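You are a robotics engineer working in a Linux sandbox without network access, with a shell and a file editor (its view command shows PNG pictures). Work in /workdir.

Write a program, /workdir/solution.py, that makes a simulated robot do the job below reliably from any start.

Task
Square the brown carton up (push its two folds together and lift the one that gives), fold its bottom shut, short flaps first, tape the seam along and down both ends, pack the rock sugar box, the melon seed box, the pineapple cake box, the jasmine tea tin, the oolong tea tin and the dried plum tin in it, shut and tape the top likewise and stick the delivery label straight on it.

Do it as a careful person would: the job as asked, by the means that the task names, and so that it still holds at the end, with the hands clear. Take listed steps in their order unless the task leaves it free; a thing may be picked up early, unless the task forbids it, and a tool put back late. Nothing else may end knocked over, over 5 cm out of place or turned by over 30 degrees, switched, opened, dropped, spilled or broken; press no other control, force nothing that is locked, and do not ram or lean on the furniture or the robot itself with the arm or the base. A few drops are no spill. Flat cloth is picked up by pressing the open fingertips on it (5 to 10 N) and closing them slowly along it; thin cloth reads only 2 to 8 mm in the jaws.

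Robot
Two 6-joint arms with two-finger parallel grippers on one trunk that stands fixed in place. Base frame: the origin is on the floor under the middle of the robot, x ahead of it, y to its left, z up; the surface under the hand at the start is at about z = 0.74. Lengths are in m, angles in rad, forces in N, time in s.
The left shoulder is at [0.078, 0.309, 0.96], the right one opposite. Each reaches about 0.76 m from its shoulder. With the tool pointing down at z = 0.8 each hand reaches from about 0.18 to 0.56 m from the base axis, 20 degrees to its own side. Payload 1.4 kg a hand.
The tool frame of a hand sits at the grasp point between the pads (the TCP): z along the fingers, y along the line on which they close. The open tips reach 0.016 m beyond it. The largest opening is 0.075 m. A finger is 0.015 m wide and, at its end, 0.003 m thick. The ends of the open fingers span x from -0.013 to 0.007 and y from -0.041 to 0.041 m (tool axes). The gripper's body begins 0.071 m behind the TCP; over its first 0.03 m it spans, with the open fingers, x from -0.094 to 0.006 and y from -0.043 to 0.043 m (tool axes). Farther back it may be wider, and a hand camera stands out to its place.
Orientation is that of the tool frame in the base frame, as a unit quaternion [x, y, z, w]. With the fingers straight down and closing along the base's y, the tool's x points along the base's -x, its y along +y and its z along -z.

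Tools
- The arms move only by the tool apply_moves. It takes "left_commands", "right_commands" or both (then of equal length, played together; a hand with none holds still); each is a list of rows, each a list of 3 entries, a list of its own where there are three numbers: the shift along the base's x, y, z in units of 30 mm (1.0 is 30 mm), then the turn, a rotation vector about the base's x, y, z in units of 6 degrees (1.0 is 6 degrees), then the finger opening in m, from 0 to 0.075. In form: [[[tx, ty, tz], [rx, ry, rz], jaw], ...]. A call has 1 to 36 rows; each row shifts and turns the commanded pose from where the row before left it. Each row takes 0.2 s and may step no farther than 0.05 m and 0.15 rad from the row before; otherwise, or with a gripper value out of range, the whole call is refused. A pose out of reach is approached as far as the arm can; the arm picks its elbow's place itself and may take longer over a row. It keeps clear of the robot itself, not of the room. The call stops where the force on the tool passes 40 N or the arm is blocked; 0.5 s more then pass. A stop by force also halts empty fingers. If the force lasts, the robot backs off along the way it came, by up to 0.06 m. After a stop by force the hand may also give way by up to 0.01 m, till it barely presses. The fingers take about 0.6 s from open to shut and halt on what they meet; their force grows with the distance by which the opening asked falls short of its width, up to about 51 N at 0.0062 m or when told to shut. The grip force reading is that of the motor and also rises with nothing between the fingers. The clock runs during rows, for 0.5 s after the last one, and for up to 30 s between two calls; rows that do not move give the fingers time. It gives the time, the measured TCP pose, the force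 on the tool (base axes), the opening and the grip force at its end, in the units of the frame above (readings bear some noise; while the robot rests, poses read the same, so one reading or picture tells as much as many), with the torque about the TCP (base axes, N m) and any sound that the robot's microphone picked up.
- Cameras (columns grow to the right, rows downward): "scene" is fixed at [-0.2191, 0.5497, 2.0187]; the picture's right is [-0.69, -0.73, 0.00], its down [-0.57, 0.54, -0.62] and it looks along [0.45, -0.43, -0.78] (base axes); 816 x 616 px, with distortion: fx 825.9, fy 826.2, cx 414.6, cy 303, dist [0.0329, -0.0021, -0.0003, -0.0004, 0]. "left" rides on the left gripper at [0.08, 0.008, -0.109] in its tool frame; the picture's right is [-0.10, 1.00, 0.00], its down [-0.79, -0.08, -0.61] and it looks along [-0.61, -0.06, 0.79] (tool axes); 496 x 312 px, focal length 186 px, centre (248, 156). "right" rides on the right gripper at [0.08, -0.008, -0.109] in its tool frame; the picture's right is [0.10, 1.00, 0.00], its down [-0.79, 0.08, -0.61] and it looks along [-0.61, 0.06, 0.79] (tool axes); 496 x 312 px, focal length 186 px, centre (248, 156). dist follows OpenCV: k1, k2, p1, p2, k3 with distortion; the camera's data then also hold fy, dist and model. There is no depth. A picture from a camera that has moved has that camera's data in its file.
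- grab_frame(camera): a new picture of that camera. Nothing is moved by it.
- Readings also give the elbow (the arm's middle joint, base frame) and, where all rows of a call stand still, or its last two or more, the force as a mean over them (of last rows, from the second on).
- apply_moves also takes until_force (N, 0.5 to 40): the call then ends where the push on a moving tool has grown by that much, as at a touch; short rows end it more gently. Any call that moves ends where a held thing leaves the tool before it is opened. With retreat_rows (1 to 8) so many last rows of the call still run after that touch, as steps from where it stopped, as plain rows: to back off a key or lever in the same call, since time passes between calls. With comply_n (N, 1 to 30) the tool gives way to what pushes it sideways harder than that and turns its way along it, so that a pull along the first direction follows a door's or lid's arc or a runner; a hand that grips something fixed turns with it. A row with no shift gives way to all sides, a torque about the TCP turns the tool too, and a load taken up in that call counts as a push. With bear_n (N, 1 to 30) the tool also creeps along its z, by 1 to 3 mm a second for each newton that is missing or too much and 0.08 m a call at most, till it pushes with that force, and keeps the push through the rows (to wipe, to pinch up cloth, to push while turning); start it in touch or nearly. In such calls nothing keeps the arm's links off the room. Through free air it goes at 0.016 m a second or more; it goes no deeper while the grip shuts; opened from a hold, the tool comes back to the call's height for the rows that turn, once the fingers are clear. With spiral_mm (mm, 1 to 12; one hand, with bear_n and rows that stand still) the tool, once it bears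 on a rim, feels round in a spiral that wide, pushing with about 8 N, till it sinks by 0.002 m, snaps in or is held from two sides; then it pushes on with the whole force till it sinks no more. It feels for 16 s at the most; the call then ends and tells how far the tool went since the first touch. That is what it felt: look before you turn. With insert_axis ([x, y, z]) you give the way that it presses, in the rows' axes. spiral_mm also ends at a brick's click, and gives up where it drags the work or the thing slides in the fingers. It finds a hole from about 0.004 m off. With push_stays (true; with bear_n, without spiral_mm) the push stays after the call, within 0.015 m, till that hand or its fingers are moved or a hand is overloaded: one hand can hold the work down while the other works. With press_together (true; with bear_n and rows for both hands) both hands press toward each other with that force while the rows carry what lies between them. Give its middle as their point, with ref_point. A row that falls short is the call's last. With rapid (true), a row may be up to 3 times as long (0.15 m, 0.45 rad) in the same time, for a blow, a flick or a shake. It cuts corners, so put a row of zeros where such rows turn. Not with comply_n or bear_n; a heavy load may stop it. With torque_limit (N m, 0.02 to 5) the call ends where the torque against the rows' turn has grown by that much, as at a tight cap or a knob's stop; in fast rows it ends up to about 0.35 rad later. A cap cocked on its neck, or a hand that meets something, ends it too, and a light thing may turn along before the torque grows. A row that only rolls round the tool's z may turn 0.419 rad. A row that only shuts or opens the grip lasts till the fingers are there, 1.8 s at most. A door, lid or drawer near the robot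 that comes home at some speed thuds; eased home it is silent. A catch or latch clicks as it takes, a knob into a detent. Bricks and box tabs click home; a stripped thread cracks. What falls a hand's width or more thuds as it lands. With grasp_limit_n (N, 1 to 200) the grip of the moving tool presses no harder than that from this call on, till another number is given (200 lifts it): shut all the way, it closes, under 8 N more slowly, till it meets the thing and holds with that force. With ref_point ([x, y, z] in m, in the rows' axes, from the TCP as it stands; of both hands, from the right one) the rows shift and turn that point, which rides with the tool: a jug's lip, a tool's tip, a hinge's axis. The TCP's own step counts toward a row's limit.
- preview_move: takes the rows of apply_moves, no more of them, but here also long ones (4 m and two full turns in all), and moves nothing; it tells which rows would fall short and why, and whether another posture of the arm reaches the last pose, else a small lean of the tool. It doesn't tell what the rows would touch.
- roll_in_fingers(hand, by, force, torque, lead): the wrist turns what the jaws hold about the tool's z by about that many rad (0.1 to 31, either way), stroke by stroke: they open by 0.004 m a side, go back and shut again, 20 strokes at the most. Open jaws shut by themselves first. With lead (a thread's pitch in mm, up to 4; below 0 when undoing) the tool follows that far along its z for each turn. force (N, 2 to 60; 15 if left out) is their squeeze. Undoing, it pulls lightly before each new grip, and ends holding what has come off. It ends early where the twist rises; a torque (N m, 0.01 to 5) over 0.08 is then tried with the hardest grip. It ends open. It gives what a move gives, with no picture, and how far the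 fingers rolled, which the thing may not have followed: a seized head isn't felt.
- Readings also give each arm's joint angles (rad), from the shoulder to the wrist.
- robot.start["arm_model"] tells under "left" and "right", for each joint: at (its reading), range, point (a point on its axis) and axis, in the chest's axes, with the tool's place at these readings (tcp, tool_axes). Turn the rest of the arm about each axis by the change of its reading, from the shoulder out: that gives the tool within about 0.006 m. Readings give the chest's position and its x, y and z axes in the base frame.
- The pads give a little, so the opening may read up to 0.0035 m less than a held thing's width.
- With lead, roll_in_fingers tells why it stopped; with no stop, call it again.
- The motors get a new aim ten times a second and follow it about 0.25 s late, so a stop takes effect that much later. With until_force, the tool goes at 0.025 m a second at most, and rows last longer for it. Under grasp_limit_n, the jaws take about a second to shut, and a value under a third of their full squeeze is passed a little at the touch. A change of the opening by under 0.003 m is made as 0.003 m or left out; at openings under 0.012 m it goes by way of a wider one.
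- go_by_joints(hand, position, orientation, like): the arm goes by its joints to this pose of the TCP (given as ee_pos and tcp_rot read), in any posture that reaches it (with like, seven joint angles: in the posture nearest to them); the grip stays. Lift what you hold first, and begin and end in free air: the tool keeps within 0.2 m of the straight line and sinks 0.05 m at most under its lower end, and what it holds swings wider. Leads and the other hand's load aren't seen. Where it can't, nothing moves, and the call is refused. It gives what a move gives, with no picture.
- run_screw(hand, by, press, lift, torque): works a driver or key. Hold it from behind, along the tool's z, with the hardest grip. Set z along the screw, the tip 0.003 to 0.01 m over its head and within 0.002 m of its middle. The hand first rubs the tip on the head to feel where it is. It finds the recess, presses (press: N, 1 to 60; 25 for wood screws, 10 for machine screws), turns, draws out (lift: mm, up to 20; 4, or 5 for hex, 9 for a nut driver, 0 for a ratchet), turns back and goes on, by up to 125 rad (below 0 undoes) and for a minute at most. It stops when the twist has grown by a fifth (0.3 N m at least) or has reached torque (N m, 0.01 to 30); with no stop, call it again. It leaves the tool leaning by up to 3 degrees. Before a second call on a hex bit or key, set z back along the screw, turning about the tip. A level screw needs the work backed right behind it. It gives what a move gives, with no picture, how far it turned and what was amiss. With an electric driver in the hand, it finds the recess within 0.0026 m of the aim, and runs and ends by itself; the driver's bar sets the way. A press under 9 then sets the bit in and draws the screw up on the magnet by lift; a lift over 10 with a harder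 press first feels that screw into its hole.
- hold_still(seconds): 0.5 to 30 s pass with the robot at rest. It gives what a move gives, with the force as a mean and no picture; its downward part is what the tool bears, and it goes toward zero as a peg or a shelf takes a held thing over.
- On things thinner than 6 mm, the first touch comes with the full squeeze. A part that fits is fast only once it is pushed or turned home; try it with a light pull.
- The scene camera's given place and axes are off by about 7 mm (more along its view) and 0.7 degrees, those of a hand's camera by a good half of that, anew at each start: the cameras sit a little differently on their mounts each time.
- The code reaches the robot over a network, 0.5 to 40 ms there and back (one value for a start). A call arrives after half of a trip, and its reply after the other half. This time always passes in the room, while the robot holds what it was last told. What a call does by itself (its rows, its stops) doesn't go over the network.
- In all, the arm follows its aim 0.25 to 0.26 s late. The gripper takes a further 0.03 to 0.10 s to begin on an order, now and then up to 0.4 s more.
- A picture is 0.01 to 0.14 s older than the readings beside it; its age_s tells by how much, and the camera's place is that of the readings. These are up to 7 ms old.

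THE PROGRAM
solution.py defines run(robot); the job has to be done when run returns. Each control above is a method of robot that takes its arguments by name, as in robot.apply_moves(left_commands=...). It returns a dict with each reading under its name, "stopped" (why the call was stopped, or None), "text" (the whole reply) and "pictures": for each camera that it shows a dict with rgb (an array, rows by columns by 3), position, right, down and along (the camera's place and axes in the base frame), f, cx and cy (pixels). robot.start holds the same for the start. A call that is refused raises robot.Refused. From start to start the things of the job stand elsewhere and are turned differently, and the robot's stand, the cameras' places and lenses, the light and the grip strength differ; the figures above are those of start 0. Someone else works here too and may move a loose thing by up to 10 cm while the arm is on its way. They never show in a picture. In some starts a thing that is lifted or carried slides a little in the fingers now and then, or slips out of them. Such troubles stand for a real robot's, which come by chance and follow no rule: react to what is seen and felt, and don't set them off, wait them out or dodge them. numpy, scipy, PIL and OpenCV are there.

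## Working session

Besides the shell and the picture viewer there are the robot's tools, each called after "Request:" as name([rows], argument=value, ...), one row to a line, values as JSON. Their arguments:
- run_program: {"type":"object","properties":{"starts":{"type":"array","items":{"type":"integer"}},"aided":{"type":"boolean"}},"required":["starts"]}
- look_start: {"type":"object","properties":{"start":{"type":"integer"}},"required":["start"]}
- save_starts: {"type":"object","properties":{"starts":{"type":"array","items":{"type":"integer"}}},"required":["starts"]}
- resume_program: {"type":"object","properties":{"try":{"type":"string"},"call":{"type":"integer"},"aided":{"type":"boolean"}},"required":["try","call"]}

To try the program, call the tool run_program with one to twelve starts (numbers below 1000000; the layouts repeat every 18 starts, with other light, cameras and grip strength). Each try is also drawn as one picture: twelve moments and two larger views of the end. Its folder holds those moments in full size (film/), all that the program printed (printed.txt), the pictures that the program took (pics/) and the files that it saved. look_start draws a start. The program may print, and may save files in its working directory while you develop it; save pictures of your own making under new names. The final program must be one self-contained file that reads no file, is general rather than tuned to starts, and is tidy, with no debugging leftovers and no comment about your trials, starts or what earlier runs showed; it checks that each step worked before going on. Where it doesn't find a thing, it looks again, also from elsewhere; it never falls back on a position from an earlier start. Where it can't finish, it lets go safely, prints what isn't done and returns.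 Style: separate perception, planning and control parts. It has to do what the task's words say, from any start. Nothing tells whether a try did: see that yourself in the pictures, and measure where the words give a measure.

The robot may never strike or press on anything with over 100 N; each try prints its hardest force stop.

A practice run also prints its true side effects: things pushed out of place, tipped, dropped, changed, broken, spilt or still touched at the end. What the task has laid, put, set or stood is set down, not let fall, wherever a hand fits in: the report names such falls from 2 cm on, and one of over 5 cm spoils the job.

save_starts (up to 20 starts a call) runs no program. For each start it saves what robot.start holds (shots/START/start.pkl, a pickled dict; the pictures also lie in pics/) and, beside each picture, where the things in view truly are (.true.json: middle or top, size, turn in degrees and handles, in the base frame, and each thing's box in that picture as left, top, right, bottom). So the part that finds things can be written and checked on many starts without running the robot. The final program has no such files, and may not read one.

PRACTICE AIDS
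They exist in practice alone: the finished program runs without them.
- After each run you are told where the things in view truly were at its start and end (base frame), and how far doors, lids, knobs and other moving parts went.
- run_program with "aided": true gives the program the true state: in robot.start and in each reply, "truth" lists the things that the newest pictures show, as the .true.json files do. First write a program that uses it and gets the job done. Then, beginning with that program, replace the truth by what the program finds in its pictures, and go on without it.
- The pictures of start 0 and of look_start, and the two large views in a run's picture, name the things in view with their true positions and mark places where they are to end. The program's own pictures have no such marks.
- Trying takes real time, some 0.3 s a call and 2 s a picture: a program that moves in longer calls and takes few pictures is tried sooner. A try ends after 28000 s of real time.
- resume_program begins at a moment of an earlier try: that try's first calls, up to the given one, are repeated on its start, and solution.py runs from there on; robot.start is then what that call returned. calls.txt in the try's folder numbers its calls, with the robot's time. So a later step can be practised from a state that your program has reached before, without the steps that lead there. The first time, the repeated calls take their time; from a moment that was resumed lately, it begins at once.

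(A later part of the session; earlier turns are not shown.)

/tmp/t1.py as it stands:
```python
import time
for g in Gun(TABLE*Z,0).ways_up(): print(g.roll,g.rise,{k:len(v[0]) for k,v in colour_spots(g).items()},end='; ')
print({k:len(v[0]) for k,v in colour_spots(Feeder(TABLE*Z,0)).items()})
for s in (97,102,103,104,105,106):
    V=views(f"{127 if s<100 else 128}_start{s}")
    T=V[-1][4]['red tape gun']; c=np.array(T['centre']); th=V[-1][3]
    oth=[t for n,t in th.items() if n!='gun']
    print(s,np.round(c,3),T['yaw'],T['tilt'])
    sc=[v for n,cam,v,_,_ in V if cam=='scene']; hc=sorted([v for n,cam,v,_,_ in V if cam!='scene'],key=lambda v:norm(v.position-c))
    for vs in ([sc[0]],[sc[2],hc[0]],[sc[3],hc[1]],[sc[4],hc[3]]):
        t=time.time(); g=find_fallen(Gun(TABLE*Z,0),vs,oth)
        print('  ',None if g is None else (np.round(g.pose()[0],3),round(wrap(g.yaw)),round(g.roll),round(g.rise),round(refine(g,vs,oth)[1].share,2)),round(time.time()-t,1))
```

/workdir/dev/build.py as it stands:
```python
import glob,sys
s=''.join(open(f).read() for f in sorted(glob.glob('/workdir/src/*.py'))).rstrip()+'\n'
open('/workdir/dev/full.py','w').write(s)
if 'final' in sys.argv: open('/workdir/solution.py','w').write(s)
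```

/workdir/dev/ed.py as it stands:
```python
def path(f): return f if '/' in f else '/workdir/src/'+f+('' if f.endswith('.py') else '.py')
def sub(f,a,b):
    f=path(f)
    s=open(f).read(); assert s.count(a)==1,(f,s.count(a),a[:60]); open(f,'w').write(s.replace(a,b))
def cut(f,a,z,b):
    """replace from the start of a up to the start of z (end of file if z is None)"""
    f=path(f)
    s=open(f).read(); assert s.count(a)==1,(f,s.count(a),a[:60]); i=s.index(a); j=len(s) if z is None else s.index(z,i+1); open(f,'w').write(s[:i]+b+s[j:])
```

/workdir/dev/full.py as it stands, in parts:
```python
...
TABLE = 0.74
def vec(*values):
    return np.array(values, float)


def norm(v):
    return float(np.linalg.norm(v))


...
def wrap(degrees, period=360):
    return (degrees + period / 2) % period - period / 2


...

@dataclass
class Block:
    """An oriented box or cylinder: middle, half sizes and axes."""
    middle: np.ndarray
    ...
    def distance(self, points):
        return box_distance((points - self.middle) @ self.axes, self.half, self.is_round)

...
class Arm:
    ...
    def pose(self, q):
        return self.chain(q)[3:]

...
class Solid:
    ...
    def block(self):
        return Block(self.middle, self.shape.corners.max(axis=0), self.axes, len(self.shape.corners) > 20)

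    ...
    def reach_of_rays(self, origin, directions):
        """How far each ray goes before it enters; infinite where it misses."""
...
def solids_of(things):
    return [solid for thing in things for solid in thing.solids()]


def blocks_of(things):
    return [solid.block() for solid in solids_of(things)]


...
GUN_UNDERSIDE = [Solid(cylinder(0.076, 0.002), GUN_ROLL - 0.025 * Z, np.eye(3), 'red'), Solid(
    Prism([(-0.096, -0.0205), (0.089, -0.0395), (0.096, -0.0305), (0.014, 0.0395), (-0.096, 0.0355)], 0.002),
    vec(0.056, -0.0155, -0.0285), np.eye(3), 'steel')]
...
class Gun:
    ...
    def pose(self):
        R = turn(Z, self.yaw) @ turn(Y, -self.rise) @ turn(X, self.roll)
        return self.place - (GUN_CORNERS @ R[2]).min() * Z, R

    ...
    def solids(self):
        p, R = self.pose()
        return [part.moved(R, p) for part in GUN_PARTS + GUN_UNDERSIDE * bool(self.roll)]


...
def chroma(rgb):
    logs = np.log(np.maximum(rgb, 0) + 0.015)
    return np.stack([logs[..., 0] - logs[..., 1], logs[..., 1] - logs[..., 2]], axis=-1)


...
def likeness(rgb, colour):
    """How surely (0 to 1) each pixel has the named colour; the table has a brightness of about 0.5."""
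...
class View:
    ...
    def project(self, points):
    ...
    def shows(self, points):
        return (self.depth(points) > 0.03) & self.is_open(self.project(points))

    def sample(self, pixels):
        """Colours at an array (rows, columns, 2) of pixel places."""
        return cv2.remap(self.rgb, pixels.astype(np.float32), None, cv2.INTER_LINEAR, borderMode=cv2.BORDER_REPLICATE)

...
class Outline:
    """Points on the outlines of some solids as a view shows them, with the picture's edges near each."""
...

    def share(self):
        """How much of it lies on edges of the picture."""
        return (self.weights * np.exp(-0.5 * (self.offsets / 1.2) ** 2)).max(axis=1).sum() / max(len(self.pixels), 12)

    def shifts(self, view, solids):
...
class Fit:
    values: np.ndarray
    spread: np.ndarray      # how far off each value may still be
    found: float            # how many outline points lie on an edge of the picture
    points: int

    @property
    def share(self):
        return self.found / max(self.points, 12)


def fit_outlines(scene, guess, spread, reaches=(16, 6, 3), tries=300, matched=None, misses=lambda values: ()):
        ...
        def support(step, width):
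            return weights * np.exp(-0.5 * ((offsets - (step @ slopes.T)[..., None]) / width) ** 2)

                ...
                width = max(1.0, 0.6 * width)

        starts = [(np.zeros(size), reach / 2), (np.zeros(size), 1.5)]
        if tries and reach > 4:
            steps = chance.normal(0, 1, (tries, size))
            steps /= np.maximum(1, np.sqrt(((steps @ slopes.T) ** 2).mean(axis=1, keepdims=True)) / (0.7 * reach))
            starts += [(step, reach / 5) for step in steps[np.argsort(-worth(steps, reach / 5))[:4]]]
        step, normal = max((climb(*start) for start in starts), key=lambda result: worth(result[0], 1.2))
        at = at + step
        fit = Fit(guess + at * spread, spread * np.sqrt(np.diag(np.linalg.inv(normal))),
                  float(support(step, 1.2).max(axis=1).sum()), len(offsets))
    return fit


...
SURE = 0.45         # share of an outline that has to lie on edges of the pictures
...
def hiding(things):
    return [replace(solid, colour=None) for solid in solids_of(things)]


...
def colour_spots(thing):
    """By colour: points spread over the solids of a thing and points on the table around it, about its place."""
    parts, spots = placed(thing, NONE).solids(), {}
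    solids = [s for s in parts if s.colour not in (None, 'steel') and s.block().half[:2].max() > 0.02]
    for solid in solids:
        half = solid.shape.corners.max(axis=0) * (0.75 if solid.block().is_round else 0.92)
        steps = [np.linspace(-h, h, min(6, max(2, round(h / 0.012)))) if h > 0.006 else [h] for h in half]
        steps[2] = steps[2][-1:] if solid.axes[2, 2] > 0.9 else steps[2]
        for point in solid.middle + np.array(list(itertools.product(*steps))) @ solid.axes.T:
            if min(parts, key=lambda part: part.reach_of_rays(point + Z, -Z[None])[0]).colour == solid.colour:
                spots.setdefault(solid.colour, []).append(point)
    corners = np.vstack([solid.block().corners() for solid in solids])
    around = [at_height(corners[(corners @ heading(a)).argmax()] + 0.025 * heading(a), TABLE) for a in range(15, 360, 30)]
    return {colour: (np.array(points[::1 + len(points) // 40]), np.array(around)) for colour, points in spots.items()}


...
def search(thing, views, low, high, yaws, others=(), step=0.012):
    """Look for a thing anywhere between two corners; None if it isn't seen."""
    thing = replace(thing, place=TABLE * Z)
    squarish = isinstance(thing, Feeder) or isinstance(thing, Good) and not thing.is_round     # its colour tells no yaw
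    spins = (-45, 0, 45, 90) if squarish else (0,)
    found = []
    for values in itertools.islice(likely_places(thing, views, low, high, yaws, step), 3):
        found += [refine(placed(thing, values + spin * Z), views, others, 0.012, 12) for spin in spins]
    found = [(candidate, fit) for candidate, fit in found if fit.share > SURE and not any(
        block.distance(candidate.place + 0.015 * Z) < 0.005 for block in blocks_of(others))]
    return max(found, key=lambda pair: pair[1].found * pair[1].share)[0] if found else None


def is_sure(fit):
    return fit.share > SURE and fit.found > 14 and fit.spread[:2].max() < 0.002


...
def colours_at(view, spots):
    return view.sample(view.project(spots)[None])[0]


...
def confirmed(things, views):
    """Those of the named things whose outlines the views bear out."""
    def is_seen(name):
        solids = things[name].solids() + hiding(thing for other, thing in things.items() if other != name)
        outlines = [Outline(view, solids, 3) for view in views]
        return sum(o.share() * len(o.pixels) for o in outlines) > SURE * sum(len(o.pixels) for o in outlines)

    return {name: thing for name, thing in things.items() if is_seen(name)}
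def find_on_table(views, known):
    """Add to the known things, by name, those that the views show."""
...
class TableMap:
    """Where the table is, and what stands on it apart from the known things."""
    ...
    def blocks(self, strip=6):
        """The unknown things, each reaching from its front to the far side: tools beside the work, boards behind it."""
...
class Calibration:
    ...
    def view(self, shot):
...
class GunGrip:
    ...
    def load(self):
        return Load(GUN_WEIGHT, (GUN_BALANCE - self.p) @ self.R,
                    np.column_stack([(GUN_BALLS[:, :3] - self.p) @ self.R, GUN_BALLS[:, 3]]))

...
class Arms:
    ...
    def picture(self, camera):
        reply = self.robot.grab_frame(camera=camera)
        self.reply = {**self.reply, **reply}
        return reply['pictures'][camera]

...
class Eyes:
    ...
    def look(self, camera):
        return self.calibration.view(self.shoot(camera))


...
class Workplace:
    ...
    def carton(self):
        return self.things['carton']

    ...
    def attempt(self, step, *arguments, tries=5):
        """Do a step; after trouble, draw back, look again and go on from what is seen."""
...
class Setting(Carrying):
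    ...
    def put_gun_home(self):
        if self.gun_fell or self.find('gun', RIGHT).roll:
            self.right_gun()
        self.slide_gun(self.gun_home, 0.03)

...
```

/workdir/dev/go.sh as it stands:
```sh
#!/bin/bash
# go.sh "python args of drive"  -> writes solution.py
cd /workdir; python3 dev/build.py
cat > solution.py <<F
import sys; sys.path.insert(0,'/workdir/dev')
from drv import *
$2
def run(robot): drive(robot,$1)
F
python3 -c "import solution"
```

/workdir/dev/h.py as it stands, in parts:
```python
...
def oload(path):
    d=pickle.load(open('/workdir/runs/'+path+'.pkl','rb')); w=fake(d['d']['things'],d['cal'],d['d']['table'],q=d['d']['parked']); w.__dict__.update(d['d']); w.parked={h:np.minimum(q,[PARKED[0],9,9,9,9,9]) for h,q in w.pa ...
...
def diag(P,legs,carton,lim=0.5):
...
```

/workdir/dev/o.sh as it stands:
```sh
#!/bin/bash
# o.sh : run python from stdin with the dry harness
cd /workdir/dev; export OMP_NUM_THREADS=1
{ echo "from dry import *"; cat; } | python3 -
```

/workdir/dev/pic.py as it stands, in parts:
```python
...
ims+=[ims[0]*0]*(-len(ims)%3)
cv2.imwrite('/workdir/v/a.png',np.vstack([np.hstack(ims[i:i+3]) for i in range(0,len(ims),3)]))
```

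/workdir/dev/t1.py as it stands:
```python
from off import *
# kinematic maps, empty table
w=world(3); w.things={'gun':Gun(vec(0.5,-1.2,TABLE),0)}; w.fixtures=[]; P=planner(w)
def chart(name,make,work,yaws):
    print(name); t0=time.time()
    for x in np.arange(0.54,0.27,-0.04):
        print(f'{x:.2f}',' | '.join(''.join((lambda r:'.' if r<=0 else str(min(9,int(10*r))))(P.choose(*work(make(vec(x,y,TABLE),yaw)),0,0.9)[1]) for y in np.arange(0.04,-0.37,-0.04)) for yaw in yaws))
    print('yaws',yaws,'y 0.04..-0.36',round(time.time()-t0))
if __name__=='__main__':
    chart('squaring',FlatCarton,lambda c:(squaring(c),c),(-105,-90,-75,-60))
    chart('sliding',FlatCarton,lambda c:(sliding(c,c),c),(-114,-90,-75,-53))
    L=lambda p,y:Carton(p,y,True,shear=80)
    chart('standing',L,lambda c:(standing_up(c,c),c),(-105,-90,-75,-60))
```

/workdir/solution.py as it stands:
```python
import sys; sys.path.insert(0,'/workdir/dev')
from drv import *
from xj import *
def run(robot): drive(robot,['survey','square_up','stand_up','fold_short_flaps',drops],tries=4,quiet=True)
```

```bash
cd /workdir/dev && python3 - <<'E'
from ed import *
sub('d_wfind',"if s.colour not in (None, 'steel') and s.block()","if s.colour and s.block()")
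sub('c_things',"GUN_UNDERSIDE * bool(self.roll)","GUN_UNDERSIDE * (self.roll == 180)")
E
python3 build.py; cd ..; sed -i 's/for s in (97,102,103,104,105,106):/for s in (97,102,103):/' /tmp/t1.py;  dev/o.sh < /tmp/t1.py; dev/o.sh <<'E'
shots,things,touches,T=pickle.load(open('/workdir/runs/128_start108/cal.pkl','rb'))
shots=[replace(s,view=replace(s.view,rgb=s.view.rgb.astype(np.float32))) for s in shots]
w=oload('128_start108/survey'); cal=w.eyes.calibration
vs=[cal.view(s) for s in shots]
tm=TableMap(vs,w.things.values())
print([ (np.round(b.middle-b.half*X,2)[:2],b.half[2]*2) for b in tm.blocks()])
cells=np.indices((85*4,155*4)).reshape(2,-1).T
spots=np.column_stack([tm.LOW+0.0025*cells,np.full(len(cells),TABLE)])
def rect(v): 
    im=v.sample(v.project(spots).reshape(340,620,2))*v.shows(spots).reshape(340,620,1); return np.clip(im*330,0,255).astype(np.uint8)
m=np.dstack([tm.taken*255,tm.top*120,tm.top*0]).astype(np.uint8)
g=w.things['gun'].place
near=sorted([v for v in vs[1:] if v.shows(g[None])[0]],key=lambda v:norm(v.position-g))
cv2.imwrite('/workdir/v/a.png',np.vstack([np.hstack([rect(vs[0]),cv2.resize(m,(620,340),interpolation=0)]),np.hstack([rect(near[0]),rect(near[1])])])[:,:,::-1])
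E
```

```text
0 0 {'brown': 8, 'red': 10}; 180 4 {'brown': 6, 'red': 16, 'steel': 9}; 90 6 {'brown': 18, 'red': 24}; -90 21 {'brown': 12, 'red': 23}; -90 -15 {'brown': 16, 'red': 24}; -90 -50 {'brown': 16, 'red': 22}; {'dark': 11, 'white': 12}
97 [ 0.57  -0.293  0.827] -175.0 90
[(array([ 0.74, -0.92]), np.float64(0.3)), (array([ 0.55, -0.86]), np.float64(0.15)), (array([ 0.49, -0.8 ]), np.float64(0.15)), (array([ 0.87, -0.74]), np.float64(0.3)), (array([ 0.32, -0.68]), np.float64(0.15)), (array([ 0.32, -0.62]), np.float64(0.15)), (array([ 0.74, -0.56]), np.float64(0.3)), (array([ 0.74, -0.5 ]), np.float64(0.3)), (array([ 0.75, -0.44]), np.float64(0.3)), (array([ 0.75, -0.38]), np.float64(0.3)), (array([ 0.75, -0.32]), np.float64(0.3)), (array([ 0.75, -0.26]), np.float64(0.3))]Traceback (most recent call last):
  File "<stdin>", line 12, in <module>
  File "/workdir/dev/full.py", line 1048, in find_fallen
    found, fit = max((refine(candidate, views, others, 0.01, 5) for candidate in found), default=(None, None),
                 ~~~^^^^^^^^^^^^^^^^^^^^^^^^^^^^^^^^^^^^^^^^^^^^^^^^^^^^^^^^^^^^^^^^^^^^^^^^^^^^^^^^^^^^^^^^^^
                     key=lambda pair: pair[1].found * pair[1].share ** 2)
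                     ^^^^^^^^^^^^^^^^^^^^^^^^^^^^^^^^^^^^^^^^^^^^^^^^^^^^
  File "/workdir/dev/full.py", line 1048, in <genexpr>
    found, fit = max((refine(candidate, views, others, 0.01, 5) for candidate in found), default=(None, None),
                                                                                 ^^^^^
  File "/workdir/dev/full.py", line 1047, in <genexpr>
    found = filter(None, (search(lying, views, (0.15, -0.85), (0.9, 0.5), yaws, others, 0.015) for lying in thing.ways_up()))
                          ~~~~~~^^^^^^^^^^^^^^^^^^^^^^^^^^^^^^^^^^^^^^^^^^^^^^^^^^^^^^^^^^^^^^
  File "/workdir/dev/full.py", line 1021, in search
    found += [refine(placed(thing, values + spin * Z), views, others, 0.012, 12) for spin in spins]
              ~~~~~~^^^^^^^^^^^^^^^^^^^^^^^^^^^^^^^^^^^^^^^^^^^^^^^^^^^^^^^^^^^^
  File "/workdir/dev/full.py", line 966, in refine
    gun, fit = fit_thing(lambda values: Gun(at_height(values[:3], TABLE), *values[2:5]),
               ~~~~~~~~~^^^^^^^^^^^^^^^^^^^^^^^^^^^^^^^^^^^^^^^^^^^^^^^^^^^^^^^^^^^^^^^^
                         [*thing.place[:2], thing.yaw, thing.roll, thing.rise], [shift, shift, spin, 12, 12], views, others)
                         ^^^^^^^^^^^^^^^^^^^^^^^^^^^^^^^^^^^^^^^^^^^^^^^^^^^^^^^^^^^^^^^^^^^^^^^^^^^^^^^^^^^^^^^^^^^^^^^^^^^
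  File "/workdir/dev/full.py", line 958, in fit_thing
    fit = fit_outlines(scene, [*guess] + [0, 0, 0] * len(views), [*spread] + [0.0025, 0.6, 0.6] * len(views),
                       (int(min(reach, 24)), 5, 3) if views else ())
  File "/workdir/dev/full.py", line 888, in fit_outlines
    outlines = matched or [Outline(view, solids, reach) for view, solids in scene(guess + at * spread)]
                                                                            ~~~~~^^^^^^^^^^^^^^^^^^^^^
  File "/workdir/dev/full.py", line 952, in scene
    solids = make(values).solids() + cover
             ~~~~~~~~~~~~~~~~~~~^^
  File "/workdir/dev/full.py", line 630, in solids
    return [part.moved(R, p) for part in GUN_PARTS + GUN_UNDERSIDE * (self.roll == 180)]
                                                     ~~~~~~~~~~~~~~^~~~~~~~~~~~~~~~~~~~
TypeError: can't multiply sequence by non-int of type 'numpy.bool'
```

View /workdir/v/a.png

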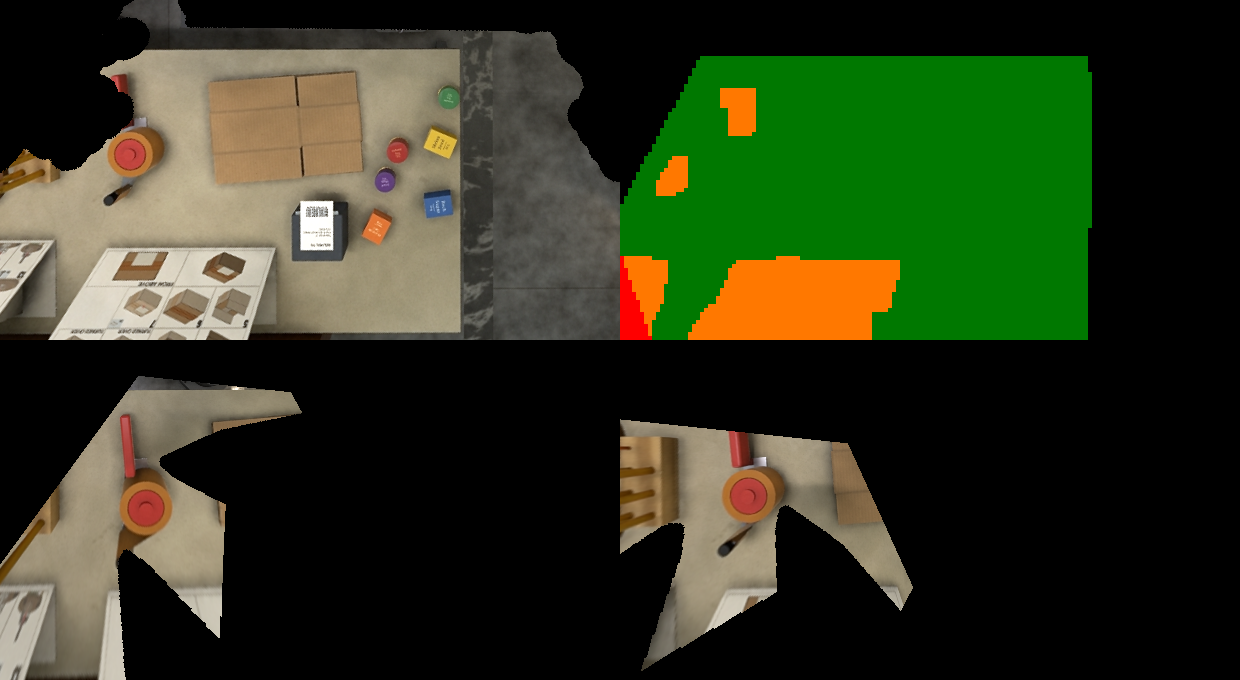

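```bash
cd /workdir/dev && python3 - <<'E'
from ed import *
sub('c_things',"GUN_UNDERSIDE * (self.roll == 180)","(GUN_UNDERSIDE if self.roll == 180 else [])")
E
python3 build.py; cd ..;  dev/o.sh < /tmp/t1.py | tail -15; dev/o.sh <<'E'
shots,things,touches,T=pickle.load(open('/workdir/runs/128_start108/cal.pkl','rb'))
shots=[replace(s,view=replace(s.view,rgb=s.view.rgb.astype(np.float32))) for s in shots]
w=oload('128_start108/survey'); cal=w.eyes.calibration
vs=[cal.view(s) for s in shots]; ims=[]
for p in (vec(0.37,-0.665,TABLE),):
  for i,v in enumerate(vs):
    r=p-v.position
    if v.shows(p[None])[0] and r[2]<-0.3*norm(r):
        c=colours_at(v,p[None]); print(i,shots[i].camera,np.round(c,2),np.round(chroma(c),2),likeness(c,'table'))
        im=np.clip(v.rgb*300,0,255).astype(np.uint8).copy(); cv2.circle(im,v.project(p)[0].astype(int).tolist(),5,(255,0,0)); ims.append(cv2.resize(im,(496,312)))
cv2.imwrite('/workdir/v/a.png',np.hstack(ims[:3])[:,:,::-1])
E
```

```text
97 [ 0.57  -0.293  0.827] -175.0 90
   None 5.8
   (array([ 0.559, -0.294,  0.824]), -177, -83, -33, 0.55) 6.6
   (array([ 0.565, -0.289,  0.85 ]), -172, -82, -54, 0.66) 6.4
   (array([ 0.564, -0.288,  0.836]), -175, -90, -47, 0.68) 6.2
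102 [ 0.646 -0.399  0.792] 161.0 90
   (array([ 0.645, -0.398,  0.791]), 161, -94, 20, 0.62) 4.1
   (array([ 0.643, -0.398,  0.791]), 161, -92, 19, 0.73) 6.9
   (array([ 0.643, -0.398,  0.791]), 161, -91, 18, 0.73) 7.8
   (array([ 0.643, -0.398,  0.791]), 161, -91, 19, 0.74) 7.5
103 [ 0.586 -0.495  0.767] 126.0 176
   None 4.1
   (array([ 0.585, -0.493,  0.766]), 127, 180, 4, 0.69) 7.2
   (array([ 0.585, -0.493,  0.766]), 126, 180, 4, 0.67) 7.0
   (array([ 0.585, -0.494,  0.766]), 126, 180, 4, 0.72) 6.9
7 left [[0.29 0.12 0.08]] [[0.83 0.33]] [0.]
8 left [[0.31 0.14 0.1 ]] [[0.73 0.28]] [0.]
11 right [[0.44 0.4  0.34]] [[0.08 0.16]] [1.]
12 right [[0.34 0.12 0.08]] [[1.   0.29]] [0.]
13 right [[0.56 0.21 0.2 ]] [[0.93 0.07]] [0.]
```

View /workdir/v/a.png

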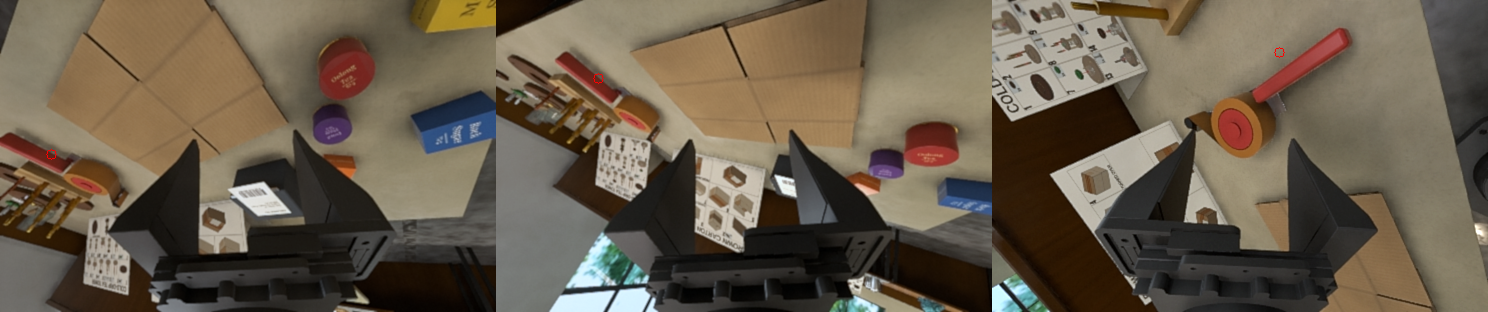

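```bash
cd /workdir; cat > /tmp/tm.py <<'E'
def raw(self,views,things):
        cells = np.indices(self.SHAPE).reshape(2, -1).T
        spots = np.column_stack([self.LOW + self.CELL * cells, np.full(len(cells), TABLE)])
        solids = solids_of(things)
        votes, seen = np.zeros(len(spots)), np.zeros(len(spots))
        for view in views:
            rays = spots - view.position
            clear = view.shows(spots) & (rays[:, 2] < -0.3 * np.linalg.norm(rays, axis=1))
            for solid in solids:
                clear[clear] = solid.reach_of_rays(view.position, rays[clear]) > 1
            rgb = view.sample(view.project(spots).reshape(*self.SHAPE, 2)).reshape(-1, 3)
            votes += clear * likeness(rgb, 'table') * (rgb.max(axis=1) < 0.68)
            seen += clear
        under = np.min([block.distance(spots) for block in blocks_of(things)], axis=0) < 0.025
        return [a.reshape(self.SHAPE) for a in (votes,seen,under)]
ims=[]
for s in (108,101,102,103):
    shots,things,touches,T=pickle.load(open(f'/workdir/runs/128_start{s}/cal.pkl','rb'))
    shots=[replace(s,view=replace(s.view,rgb=s.view.rgb.astype(np.float32))) for s in shots]
    w=oload(f'128_start{s}/survey'); cal=w.eyes.calibration
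    vs=[cal.view(s) for s in shots]
    tm=TableMap(vs,w.things.values()); v,n,u=raw(tm,vs,w.things.values())
    a=np.dstack([(n>0)*(1-v/np.maximum(n,1))*255,np.minimum(v,4)*60,u*200]).astype(np.uint8)
    b=np.dstack([tm.taken*255,tm.top*120,tm.top*0]).astype(np.uint8)
    ims.append(cv2.resize(np.hstack([a,b]),None,fx=3,fy=3,interpolation=0))
cv2.imwrite('/workdir/v/a.png',np.vstack(ims)[:,:,::-1])
E
dev/o.sh < /tmp/tm.py
```

```text
(no output)
```

View /workdir/v/a.png

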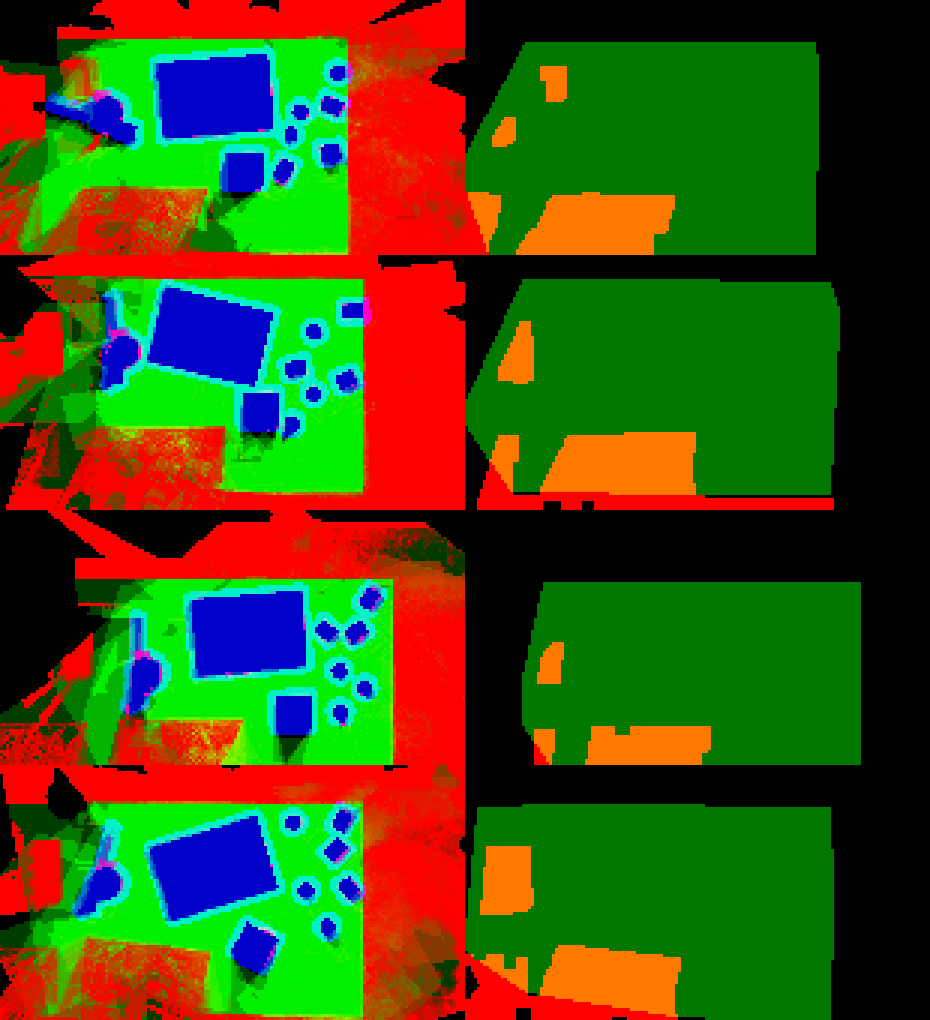

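```bash
cd /workdir; sed -n 28,50p dev/drv.py; dev/o.sh <<'E'
import glob
for run in ['128_start108']+[f'127_start{s}' for s in (85,97,98,99,100)]+[f'128_start{s}' for s in range(101,108)]:
    try: shots,things,touches,T=pickle.load(open(f'/workdir/runs/{run}/cal.pkl','rb'))
    except Exception as e: continue
    shots=[replace(s,view=replace(s.view,rgb=s.view.rgb.astype(np.float32))) for s in shots]
    try: w=oload(f'{run}/survey')
    except Exception: w=oload(f'{run}/0')
    cal=w.eyes.calibration; views=[cal.view(s) for s in shots]; out=[]
    for name in ('gun','feeder'):
        th=w.things; solids = th[name].solids() + hiding(t for o,t in th.items() if o != name)
        os_=[Outline(v,solids,3) for v in views]; os_=[o for o in os_ if len(o.pixels)]
        own=np.concatenate([o.owner for o in os_]); hit=np.concatenate([(o.weights*np.exp(-0.5*(o.offsets/1.2)**2)).max(axis=1) for o in os_])
        out.append([(int((own==k).sum()),round(float(hit[own==k].mean()),2)) for k in np.unique(own)])
    print(run,round(w.things['gun'].yaw),T['red tape gun']['yaw'],out)
E
```

```text
        r=call(method,**k)
        if 'out of reach' in r['text']: print('   short:',[l[:300] for l in r['text'].split('\n') if 'out of reach' in l])
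        return r
    w.arms._call=cl
    cal=full.calibrate
    def c(shots,things,sv,touches=()):
        r=cal(shots,things,sv,touches); print('   agreed',*r[2].values(),f"scene share {Outline(r[0].view(shots[0]),solids_of(r[1].values()),3).share():.2f}")
        if touches:
            f=lambda arm:np.round([1e3*(lowest_of_tips(*arm[h].pose(q))-TABLE) for h,q in touches],1)
            print('   touches',''.join(h[0] for h,q in touches),f(w.arms.arm),'->',f(r[0].arm),'\n   before',errs(things,w.arms.robot.T))
            pickle.dump(([replace(s,view=replace(s.view,rgb=s.view.rgb.astype(np.float16))) for s in shots],things,touches,w.arms.robot.T),open('cal.pkl','wb'))
        return r
    full.calibrate=c
def save(w,name):
    keep={k:w.__dict__.pop(k) for k in ('perform','inspect','recover')}
    import io,contextlib
    cl=w.arms.__dict__.pop('_call')
    with contextlib.redirect_stdout(io.StringIO()): wsave(w,name)
    w.arms._call=cl
    w.__dict__.update(keep)
ALL='survey square_up stand_up fold_short_flaps tape turn_over pack fold_short_flaps tape put_gun_home stick_label let_go'.split()
def where(e): return ' < '.join(f'{f.name}:{f.lineno}' for f in traceback.extract_tb(e.__traceback__)[:0:-1] if 'full' in f.filename and f.name not in ('attempt','_play','follow','_call'))
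def drive(robot,steps,start=None,verbose=1,tries=1,quiet=False):
128_start108 73 5.0 [[(233, 0.67), (134, 0.84), (91, 0.01), (22, 0.0)], [(511, 0.73), (344, 0.86)]]
127_start85 -13 -14.0 [[(257, 0.67), (158, 0.83), (116, 0.74), (5, 0.45)], [(463, 0.68), (282, 0.86)]]
127_start97 30 30.0 [[(255, 0.56), (151, 0.74), (169, 0.78), (25, 0.04)], [(507, 0.68), (329, 0.86)]]
127_start98 -16 -16.0 [[(170, 0.71), (96, 0.84), (99, 0.8), (3, 0.41)], [(407, 0.77), (245, 0.85)]]
127_start99 -1 0.0 [[(217, 0.69), (120, 0.89), (189, 0.8), (16, 0.2)], [(396, 0.68), (217, 0.83)]]
127_start100 5 5.0 [[(299, 0.65), (166, 0.84), (141, 0.85), (13, 0.32)], [(356, 0.8), (262, 0.91)]]
128_start101 5 5.0 [[(266, 0.59), (168, 0.81), (134, 0.76), (21, 0.14)], [(528, 0.6), (381, 0.85)]]
128_start102 2 2.0 [[(208, 0.75), (127, 0.82), (155, 0.77), (9, 0.27)], [(487, 0.7), (307, 0.87)]]
128_start103 -14 -14.0 [[(231, 0.65), (124, 0.81), (187, 0.79), (10, 0.14)], [(341, 0.76), (170, 0.82)]]
128_start104 3 3.0 [[(284, 0.58), (213, 0.88), (196, 0.81), (21, 0.15)], [(474, 0.69), (296, 0.87)]]
128_start105 -21 -21.0 [[(246, 0.73), (152, 0.85), (201, 0.74), (8, 0.43)], [(427, 0.66), (295, 0.84)]]
128_start106 0 0.0 [[(347, 0.67), (209, 0.85), (171, 0.76), (11, 0.34)], [(537, 0.67), (416, 0.82)]]
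128_start107 5 5.0 [[(226, 0.63), (151, 0.85), (152, 0.79), (10, 0.24)], [(631, 0.68), (412, 0.86)]]
```

```bash
cd /workdir/dev && python3 - <<'E'
from ed import *
sub('d_vision','''    def share(self):
        """How much of it lies on edges of the picture."""
        return (self.weights * np.exp(-0.5 * (self.offsets / 1.2) ** 2)).max(axis=1).sum() / max(len(self.pixels), 12)
''','''    def hits(self):
        """How surely each point lies on an edge of the picture."""
        return (self.weights * np.exp(-0.5 * (self.offsets / 1.2) ** 2)).max(axis=1)

    def share(self):
        return self.hits().sum() / max(len(self.pixels), 12)
''')
sub('d_vision','''@dataclass
class Fit:
''','''def lacks_a_part(outlines, hits):
    """Whether a solid that makes up much of some outlines lies on hardly any edges."""
    owners = np.concatenate([outline.owner for outline in outlines])
    return any(count > max(12, 0.15 * len(owners)) and hits[owners == owner].mean() < 0.2
               for owner, count in zip(*np.unique(owners, return_counts=True)))


@dataclass
class Fit:
''')
sub('d_vision','''    points: int

''','''    points: int
    partial: bool = False

''')
sub('d_vision','''        at = at + step
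        fit = Fit(guess + at * spread, spread * np.sqrt(np.diag(np.linalg.inv(normal))),
                  float(support(step, 1.2).max(axis=1).sum()), len(offsets))
''','''        at, hits = at + step, support(step, 1.2).max(axis=1)
        fit = Fit(guess + at * spread, spread * np.sqrt(np.diag(np.linalg.inv(normal))), float(hits.sum()), len(hits),
                  lacks_a_part(outlines, hits))
''')
sub('d_wfind',"if fit.share > SURE and not any(\n","if fit.share > SURE and not fit.partial and not any(\n")
sub('d_wfind',"return fit.share > SURE and fit.found > 14 and fit.spread[:2].max() < 0.002","return fit.share > SURE and fit.found > 14 and fit.spread[:2].max() < 0.002 and not fit.partial")
sub('d_wfind',"""        return sum(o.share() * len(o.pixels) for o in outlines) > SURE * sum(len(o.pixels) for o in outlines)
""","""        hits = np.concatenate([outline.hits() for outline in outlines])
        return hits.sum() > SURE * len(hits) and not lacks_a_part(outlines, hits)
""")
E
python3 build.py; cd ..; (dev/o.sh < /tmp/t1.py | tail -15 | cut -c1-70) & dev/o.sh <<'E'
import time
run='128_start108'
shots,things,touches,T=pickle.load(open(f'/workdir/runs/{run}/cal.pkl','rb'))
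shots=[replace(s,view=replace(s.view,rgb=s.view.rgb.astype(np.float32))) for s in shots]
w=oload(f'{run}/survey'); views=[w.eyes.calibration.view(s) for s in shots]
k=confirmed(w.things,views); print(list(k)); t=time.time()
k=find_on_table(views,k); print(k['gun'],time.time()-t)
k=find_on_table([shots[0].view],{}); print(k.get('gun'),list(k))
E
wait; ls dev/*.py | tr '\n' ' '
```

```text
['carton', 'feeder', 'rock sugar box', 'melon seed box', 'pineapple cake box', 'jasmine tea tin', 'oolong tea tin', 'dried plum tin']
Gun(place=array([ 0.432, -0.602,  0.74 ]), yaw=np.float64(5.389850551886886), roll=0.0, rise=0.0) 3.316335678100586
Gun(place=array([ 0.436, -0.608,  0.74 ]), yaw=np.float64(6.4117930656153135), roll=0.0, rise=0.0) ['carton', 'gun', 'feeder', 'rock sugar box', 'melon seed box', 'pineapple cake box', 'jasmine tea tin', 'oolong tea tin', 'dried plum tin']
97 [ 0.57  -0.293  0.827] -175.0 90
   None 6.0
   (array([ 0.559, -0.294,  0.824]), -177, -83, -33, 0.55) 6.6
   (array([ 0.565, -0.289,  0.85 ]), -172, -82, -54, 0.66) 6.9
   (array([ 0.564, -0.288,  0.836]), -175, -90, -47, 0.68) 6.8
102 [ 0.646 -0.399  0.792] 161.0 90
   None 4.2
   (array([ 0.643, -0.398,  0.791]), 161, -92, 19, 0.73) 7.4
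   (array([ 0.643, -0.398,  0.791]), 161, -91, 18, 0.73) 7.9
   (array([ 0.643, -0.398,  0.791]), 161, -91, 19, 0.74) 7.8
103 [ 0.586 -0.495  0.767] 126.0 176
   None 4.4
   (array([ 0.585, -0.493,  0.766]), 127, 180, 4, 0.69) 7.9
   (array([ 0.585, -0.493,  0.766]), 126, 180, 4, 0.67) 7.6
   (array([ 0.585, -0.494,  0.766]), 126, 180, 4, 0.72) 7.3
dev/build.py dev/cal.py dev/cal2.py dev/cal3.py dev/cal4.py dev/cal5.py dev/cal6.py dev/cal7.py dev/cal8.py dev/calall.py dev/drv.py dev/dry.py dev/dryall.py dev/e1.py dev/ed.py dev/fing.py dev/fing2.py dev/fing3.py dev/fing4.py dev/fing5.py dev/full.py dev/gp.py dev/gr.py dev/h.py dev/k0.py dev/k1.py dev/lay.py dev/layouts.py dev/lib.py dev/mont.py dev/off.py dev/pic.py dev/sv.py dev/t1.py dev/t10.py dev/t11.py dev/t2.py dev/t20.py dev/t21.py dev/t22.py dev/t23.py dev/t24.py dev/t25.py dev/t26.py dev/t27.py dev/t28.py dev/t3.py dev/t4.py dev/t40.py dev/t41.py dev/t42.py dev/t5.py dev/t6.py dev/t7.py dev/t8.py dev/t9.py dev/tp.py dev/viz.py dev/x1.py dev/x66.py dev/xj.py dev/ze.py 
```

```bash
cd /workdir; sed -n 60,94p src/f3_tape.py; grep -n "def wload" -A16 dev/h.py; grep -n "def play" -A14 dev/dry.py; grep -n "def dry" -A22 dev/dry.py | head -50
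```

```text
    way, lift = between(gun, goal), (2.5 if gun.on_edge() else 1) * Z
    holds = ((60, -0.058), (46, -0.055), (75, -0.085), (60, -0.125), (90, -0.125), (105, -0.135), (125, -0.135), (140, -0.11))
    for lean, (pitch, hold), flip in itertools.product((0, 15, -15, 30, -30), holds, (0, 180)):
        R = turn(Z, gun.yaw) @ turn(X, -lean) @ aim(0, pitch, flip)
        grasp = Waypoint(gun.handle(hold) + abs(lean) / 7000 * Z, R, 0.05 + 0.02 * gun.on_edge())
        end = riding(grasp, gun, goal)
        yield [*pinch_handle(gun, grasp, lean),
               move(RIGHT, *(replace(riding(grasp, gun, g), jaw=0, force=lift) for g in way), speed=0.05, rows=2, exact=True,
                    after=goal),
               release(RIGHT, end), move(RIGHT, end.shifted(0.08 * Z))]


def in_plane(point, yaw, pitch, flip):
    """Tool frame that closes across a yaw, and otherwise points away from the right arm's base at about a pitch."""
    way = outward(RIGHT, point, pitch)[:, 2]
    return aim(yaw, math.degrees(math.atan2(-way[2], way @ heading(yaw))), flip)


def tipping_gun(gun):
    """Ways to tip the gun from its edge toward its plate, until it goes on by itself."""
    (p, R), side = gun.pose(), -np.sign(sin(gun.roll))
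    foot, left = gun.place - 0.025 * side * heading(gun.yaw + 90), abs(wrap(gun.roll))
    flat = turn(heading(gun.yaw), side * left)
    after = Gun(at_height(foot + flat @ (p - foot), TABLE), azimuth(flat @ R[:, 0]))
    for rest, hold, pitch, flip in itertools.product((35, 50), (-0.065, -0.095, -0.125), (60, 80, 40), (0, 180)):
        grasp = Waypoint(gun.handle(hold), in_plane(gun.handle(hold), gun.yaw, pitch, flip), 0.07)
        way = [grasp.turned(turn(heading(gun.yaw), side * angle), foot) for angle in np.linspace(0, max(left - rest, 10), 6)]
        out = way[-1].shifted(-0.06 * way[-1].R[:, 2])
        yield [*pinch_handle(gun, grasp),
               move(RIGHT, *(replace(w, jaw=0, force=Z) for w in way), speed=0.06, rows=2, after=after, swept=blocks_of([after])),
               release(RIGHT, way[-1]), move(RIGHT, out, out.shifted(0.04 * Z), speed=0.04)]


def flipping_gun(gun):
    """Ways to turn the gun over: it is stood on its head by the handle's end, which pivots in the fingers, and laid back."""
42:def wload(robot,path,cls=None):
43-    d=pickle.load(open('/workdir/runs/'+path+'.pkl','rb')); cls=cls or getattr(full,'Job',Workplace); w=cls.__new__(cls)
44-    w.arms=Arms(Rec(robot,d['n'],d['T'])); w.eyes=Eyes(w.arms); w.eyes.adopt(d['cal']); w.eyes.gains=d['gains']; w.arms.command=d['command']; w.arms.load=d['load']; w.__dict__.update(d['d']); w.fixtures=w.table.blocks(); w.v=type('V',(),d['v'])
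45-    return w
46-def fake(things,cal=None,table=None,fixtures=None,q=None):
47-    """offline workplace with arms at given joints"""
48-    class R: pass
49-    r=R(); r.start={}; q=q or {h:PARKED for h in SIDE}
50-    for h in SIDE:
51-        p,M=ideal_pose(h,q[h]); r.start.update({h+'_ee_pos':p,h+'_tcp_rot':Rotation.from_matrix(M).as_quat(),h+'_joint angles':np.insert(q[h],2,0),h+'_width':OPEN})
52-    w=Job.__new__(Job); w.arms=Arms(r); w.eyes=Eyes(w.arms); w.eyes.adopt(cal or Calibration()); w.things=dict(things); w.table=table; w.fixtures=fixtures if fixtures is not None else table.blocks(); w.parked=q; w.packed=[]
53-    return w
54-def oload(path):
55-    d=pickle.load(open('/workdir/runs/'+path+'.pkl','rb')); w=fake(d['d']['things'],d['cal'],d['d']['table'],q=d['d']['parked']); w.__dict__.update(d['d']); w.parked={h:np.minimum(q,[PARKED[0],9,9,9,9,9]) for h,q in w.parked.items()}; w.T=d['T']; w.fixtures=w.table.blocks(); return w
56-def why(space,w,fingers=True):
57-    q,room=space.arm.joints(w.p,w.R); b=space.arm.balls(q,w.jaw,space.load)[0 if fingers else TIP_BALLS:-4]
58-    g=box_distance((b[None,:,:3]-space.middles[:,None])@space.axes,space.halves[:,None],space.rounds)-b[:,3]; i,j=np.unravel_index(g.argmin(),g.shape)
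31:def play(path,steps,quiet=False):
32-    w=dry(load(path)); t0=time.process_time()
33-    try:
34-        for s in steps or ALL: n,*x=s.split(); t1=time.process_time(); getattr(w,n)(*x); w.ratings+=[f'{n} {time.process_time()-t1:.0f}s =0']*(time.process_time()-t1>25)
35-    except Trouble as e: pickle.dump((w.things,w.packed,w.arms.load),open('/tmp/dry_'+path.split('/')[0].split('start')[-1]+'.pkl','wb')); w.ratings.append(f'TROUBLE {e} in {s} '+' < '.join(f.name for f in traceback.extract_tb(e.__traceback__)[:1:-1] if 'full' in f.filename))
36-    low=lambda r:'TROUBLE' in r or '=' in r and float(r.split('=')[1])<0.25
37-    print(path,'; '.join(r for r in w.ratings if not quiet or low(r)),f'| n {len(w.ratings)} cpu {time.process_time()-t0:.0f}',flush=True); return w
38-def one(s): play(str(s),[],True)
39-if __name__=='__main__':
40-    if sys.argv[1]=='all':
41-        import multiprocessing; multiprocessing.Pool(2).map(one,[int(x) for x in sys.argv[2:]] or range(18),1)
42-    else: play(sys.argv[1],sys.argv[2:])
3:def dry(w,log=None):
4-    a=w.arms; w.ratings=[]
5-    def put(h,q,jaw):
6-        p,M=ideal_pose(h,q); a.reply.update({h+'_ee_pos':p,h+'_tcp_rot':Rotation.from_matrix(M).as_quat(),h+'_joint angles':np.insert(q,2,0),h+'_width':jaw}); a.command[h]=(p,M,jaw)
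7-    def follow(speed=0,rows=0,**chains):
8-        for h,c in chains.items():
9-            for x in c: a._command_for(h,x)
10-            put(h,a.arm[h].joints(c[-1].p,c[-1].R)[0],c[-1].jaw)
11-    a.follow=follow; a.by_joints=lambda h,qs,jaw,sp:put(h,qs[-1],jaw); a.settle=a.wait=lambda *x:None; a.heard=lambda s:True
12-    perform=w.perform
13-    w.perform=lambda legs,*n:perform([replace(l,width=None) for l in legs],*n); w.attempt=lambda f,*x,**k:f(*x)
14-    def take(c):
15-        w.ratings.append(c.hand[0]+' '+c.good.name.split()[0]+'>'*c.packs); a.load[c.hand]=held(c.good,c.taking[1]); a.go(c.hand,replace(c.taking[0],jaw=0)); return (0,1)
16-    w.take=take
17-    def inspect(*g,**k): w.park(); return w.things['carton']
18-    w.inspect=inspect; w.find=lambda n,*x,**k:w.things[n]; w.refresh=lambda:None
19-    w.lies_flat=lambda:False; w.is_taped=lambda:True; w.is_there=lambda g:g.name!='label'; w.see_label=lambda:label_on(w.carton,-1); w.eyes.look=lambda c:None; full.colour_share=lambda *a:0
20-    m=w.manoeuvre
21-    def man(options,what,name='carton',floor=0.0):
22-        options=list(options); c=w.things[name]; r=w.planner(name).choose(options,c)[1]; w.ratings.append(f'{what}@{c.place[0]:.2f},{c.place[1]:.2f},{c.yaw:.0f}={r:.1f}'.replace('the ','').replace('0.','.')); m(options,what,name,floor)
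23-    def grip(h,jaw,limit=None): put(h,a.joints(h),jaw); return jaw
24-    a.grip=grip; a.limit_grip=lambda *x:None
25-    w.manoeuvre=man
```

```bash
cd /workdir; sed -n 42,60p src/f3_tape.py; cat > /tmp/t2.py <<'E'
import time
def go(s):
    w=dry(oload(f'128_start{s}/trouble')); T=w.T['red tape gun']; c=T['centre']
    g={102:Gun(vec(0.643,-0.398,TABLE),161,-91,19)}.get(s) or Gun(vec(c[0],c[1],TABLE),T['yaw'],180,4)
    w.things['gun']=g; w.gun_fell=True; t=time.time(); out=[]
    perf=w.perform
    def p(legs,*n):
        perf(legs,*n); g=w.things['gun']; out.append(f'({g.place[0]:.2f},{g.place[1]:.2f},{wrap(g.yaw):.0f},r{g.roll:.0f},n{len(legs)},{time.time()-t:.0f}s)')
    w.perform=p
    try: w.put_gun_home()
    except Trouble as e: out.append(str(e))
    print(s,'carton',np.round(w.carton.place[:2],2),round(w.carton.yaw),'home',np.round(w.gun_home.place[:2],2),round(w.gun_home.yaw),*out,f'{time.time()-t:.0f}s',flush=True)
import multiprocessing; multiprocessing.Pool(2).map(go,(102,103,104,105,106),1)
E
dev/o.sh < /tmp/t2.py
```

```text
    """Ways to grip the gun for taping; the jaws may turn it a little as they shut."""
    for spin in (0, 6, 12):
        grasp = TAPING_GRIP.waypoint(*gun.pose(), jaw=0.06)
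        after = replace(gun, yaw=gun.yaw + spin, place=at_height(grasp.p + turn(Z, spin) @ (gun.place - grasp.p), TABLE))
        grasp = riding(grasp, gun, after)
        yield [reach(RIGHT, grasp.shifted(0.085 * Z)), move(RIGHT, grasp.shifted(0.012 * Z), exact=True),
               move(RIGHT, grasp, speed=0.03, exact=True),
               move(RIGHT, replace(grasp, jaw=0), rows=5, width=HANDLE_WIDTH, after=after)]


def pinch_handle(gun, grasp, lean=0):
    widest = (0.035 if gun.on_edge() else HANDLE_WIDTH[1]) + abs(lean) / 2000
    return [reach(RIGHT, grasp.shifted(0.08 * Z)), move(RIGHT, grasp, exact=True),
            move(RIGHT, replace(grasp, jaw=0), rows=4, width=(HANDLE_WIDTH[0], widest))]


def nudging_gun(gun, goal):
    """Ways to slide the gun over the table by its handle. To get farther out, the hand leans over."""
    way, lift = between(gun, goal), (2.5 if gun.on_edge() else 1) * Z
102 carton [ 0.44 -0.13] -46 home [ 0.6  -0.47] 2 no way to move the tape gun 12s
104 carton [ 0.39 -0.12] -42 home [ 0.36 -0.55] 3 (0.49,-0.42,113,r180,n6,1s) (0.29,-0.42,68,r0,n7,1s) (0.36,-0.55,3,r0,n6,1s) 1s
103 carton [ 0.44 -0.13] -45 home [ 0.45 -0.6 ] -14 (0.48,-0.48,126,r180,n5,43s) (0.39,-0.47,66,r180,n6,58s) (0.40,-0.47,111,r0,n7,58s) (0.44,-0.56,24,r0,n6,59s) (0.45,-0.60,-14,r0,n6,59s) 59s
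105 carton [ 0.37 -0.09] -50 home [ 0.5  -0.61] -21 (0.52,-0.48,114,r180,n5,53s) (0.32,-0.49,69,r0,n7,54s) (0.50,-0.61,-21,r0,n6,54s) 54s
106 carton [ 0.43 -0.13] -41 home [ 0.48 -0.62] 0 (0.48,-0.48,123,r180,n5,38s) (0.34,-0.47,63,r180,n6,62s) (0.35,-0.47,108,r0,n7,62s) (0.44,-0.58,32,r0,n6,62s) (0.48,-0.62,-0,r0,n6,62s) 62s
```

```bash
cd /workdir; cat >> dev/xj.py <<'E'

def gtrue(a):
    t=a.robot.T['red tape gun']; return f"true {np.round(np.array(t['centre'])*1e3).astype(int)} y{t['yaw']:.0f} t{t['tilt']} hz{t['handles'][0][2]:.3f}"
def right(w,a):
    find=w.find
    def f(n,*x,**k):
        r=find(n,*x,**k)
        print(f'G  saw {np.round(r.pose()[0]*1e3).astype(int)} y{wrap(r.yaw):.0f} roll {r.roll:.0f} rise {r.rise:.0f} |',gtrue(a),'call',a.robot.n)
        return r
    w.find=f; perf=w.perform
    def p(legs,*n):
        for l in legs:
            if l.after: print('G plan',len(legs),np.round(l.after.place[:2],3),round(wrap(l.after.yaw)),l.after.roll)
        perf(legs,*n)
        if len(legs)>6: w.eyes.look(SCENE)
    w.perform=p
    try: w.attempt(w.put_gun_home,tries=2)
    finally: del w.find; w.perform=perf
E
dev/go.sh "[right],'128_start106/trouble',verbose=0" "from xj import *"
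```

```text
(no output)
```

```bash
cd /workdir; cat > /tmp/t3.py <<'E'
import glob
key={'gun':'red tape gun'}
for f in sorted(glob.glob('/workdir/runs/12[278]_start*/cal.pkl')+glob.glob('/workdir/runs/118_start*/cal.pkl')):
    shots,things,touches,T=pickle.load(open(f,'rb'))
    s=shots[0]; v=replace(s.view,rgb=s.view.rgb.astype(np.float32))
    k=find_on_table([v],{})
    bad=[n for n in NAMES if n not in k]+[f'{n}!{norm(k[n].place-things[n].place):.3f},{wrap(k[n].yaw-things[n].yaw):.0f}' for n in k if norm(k[n].place-things[n].place)>0.035 or n in('gun','feeder') and abs(wrap(k[n].yaw-things[n].yaw))>8]
    if bad: print(f.split('/')[-2],bad,flush=True)
print('end')
E
nohup dev/o.sh < /tmp/t3.py > /tmp/t3.out 2>&1 &
```

```text
(no output)
```

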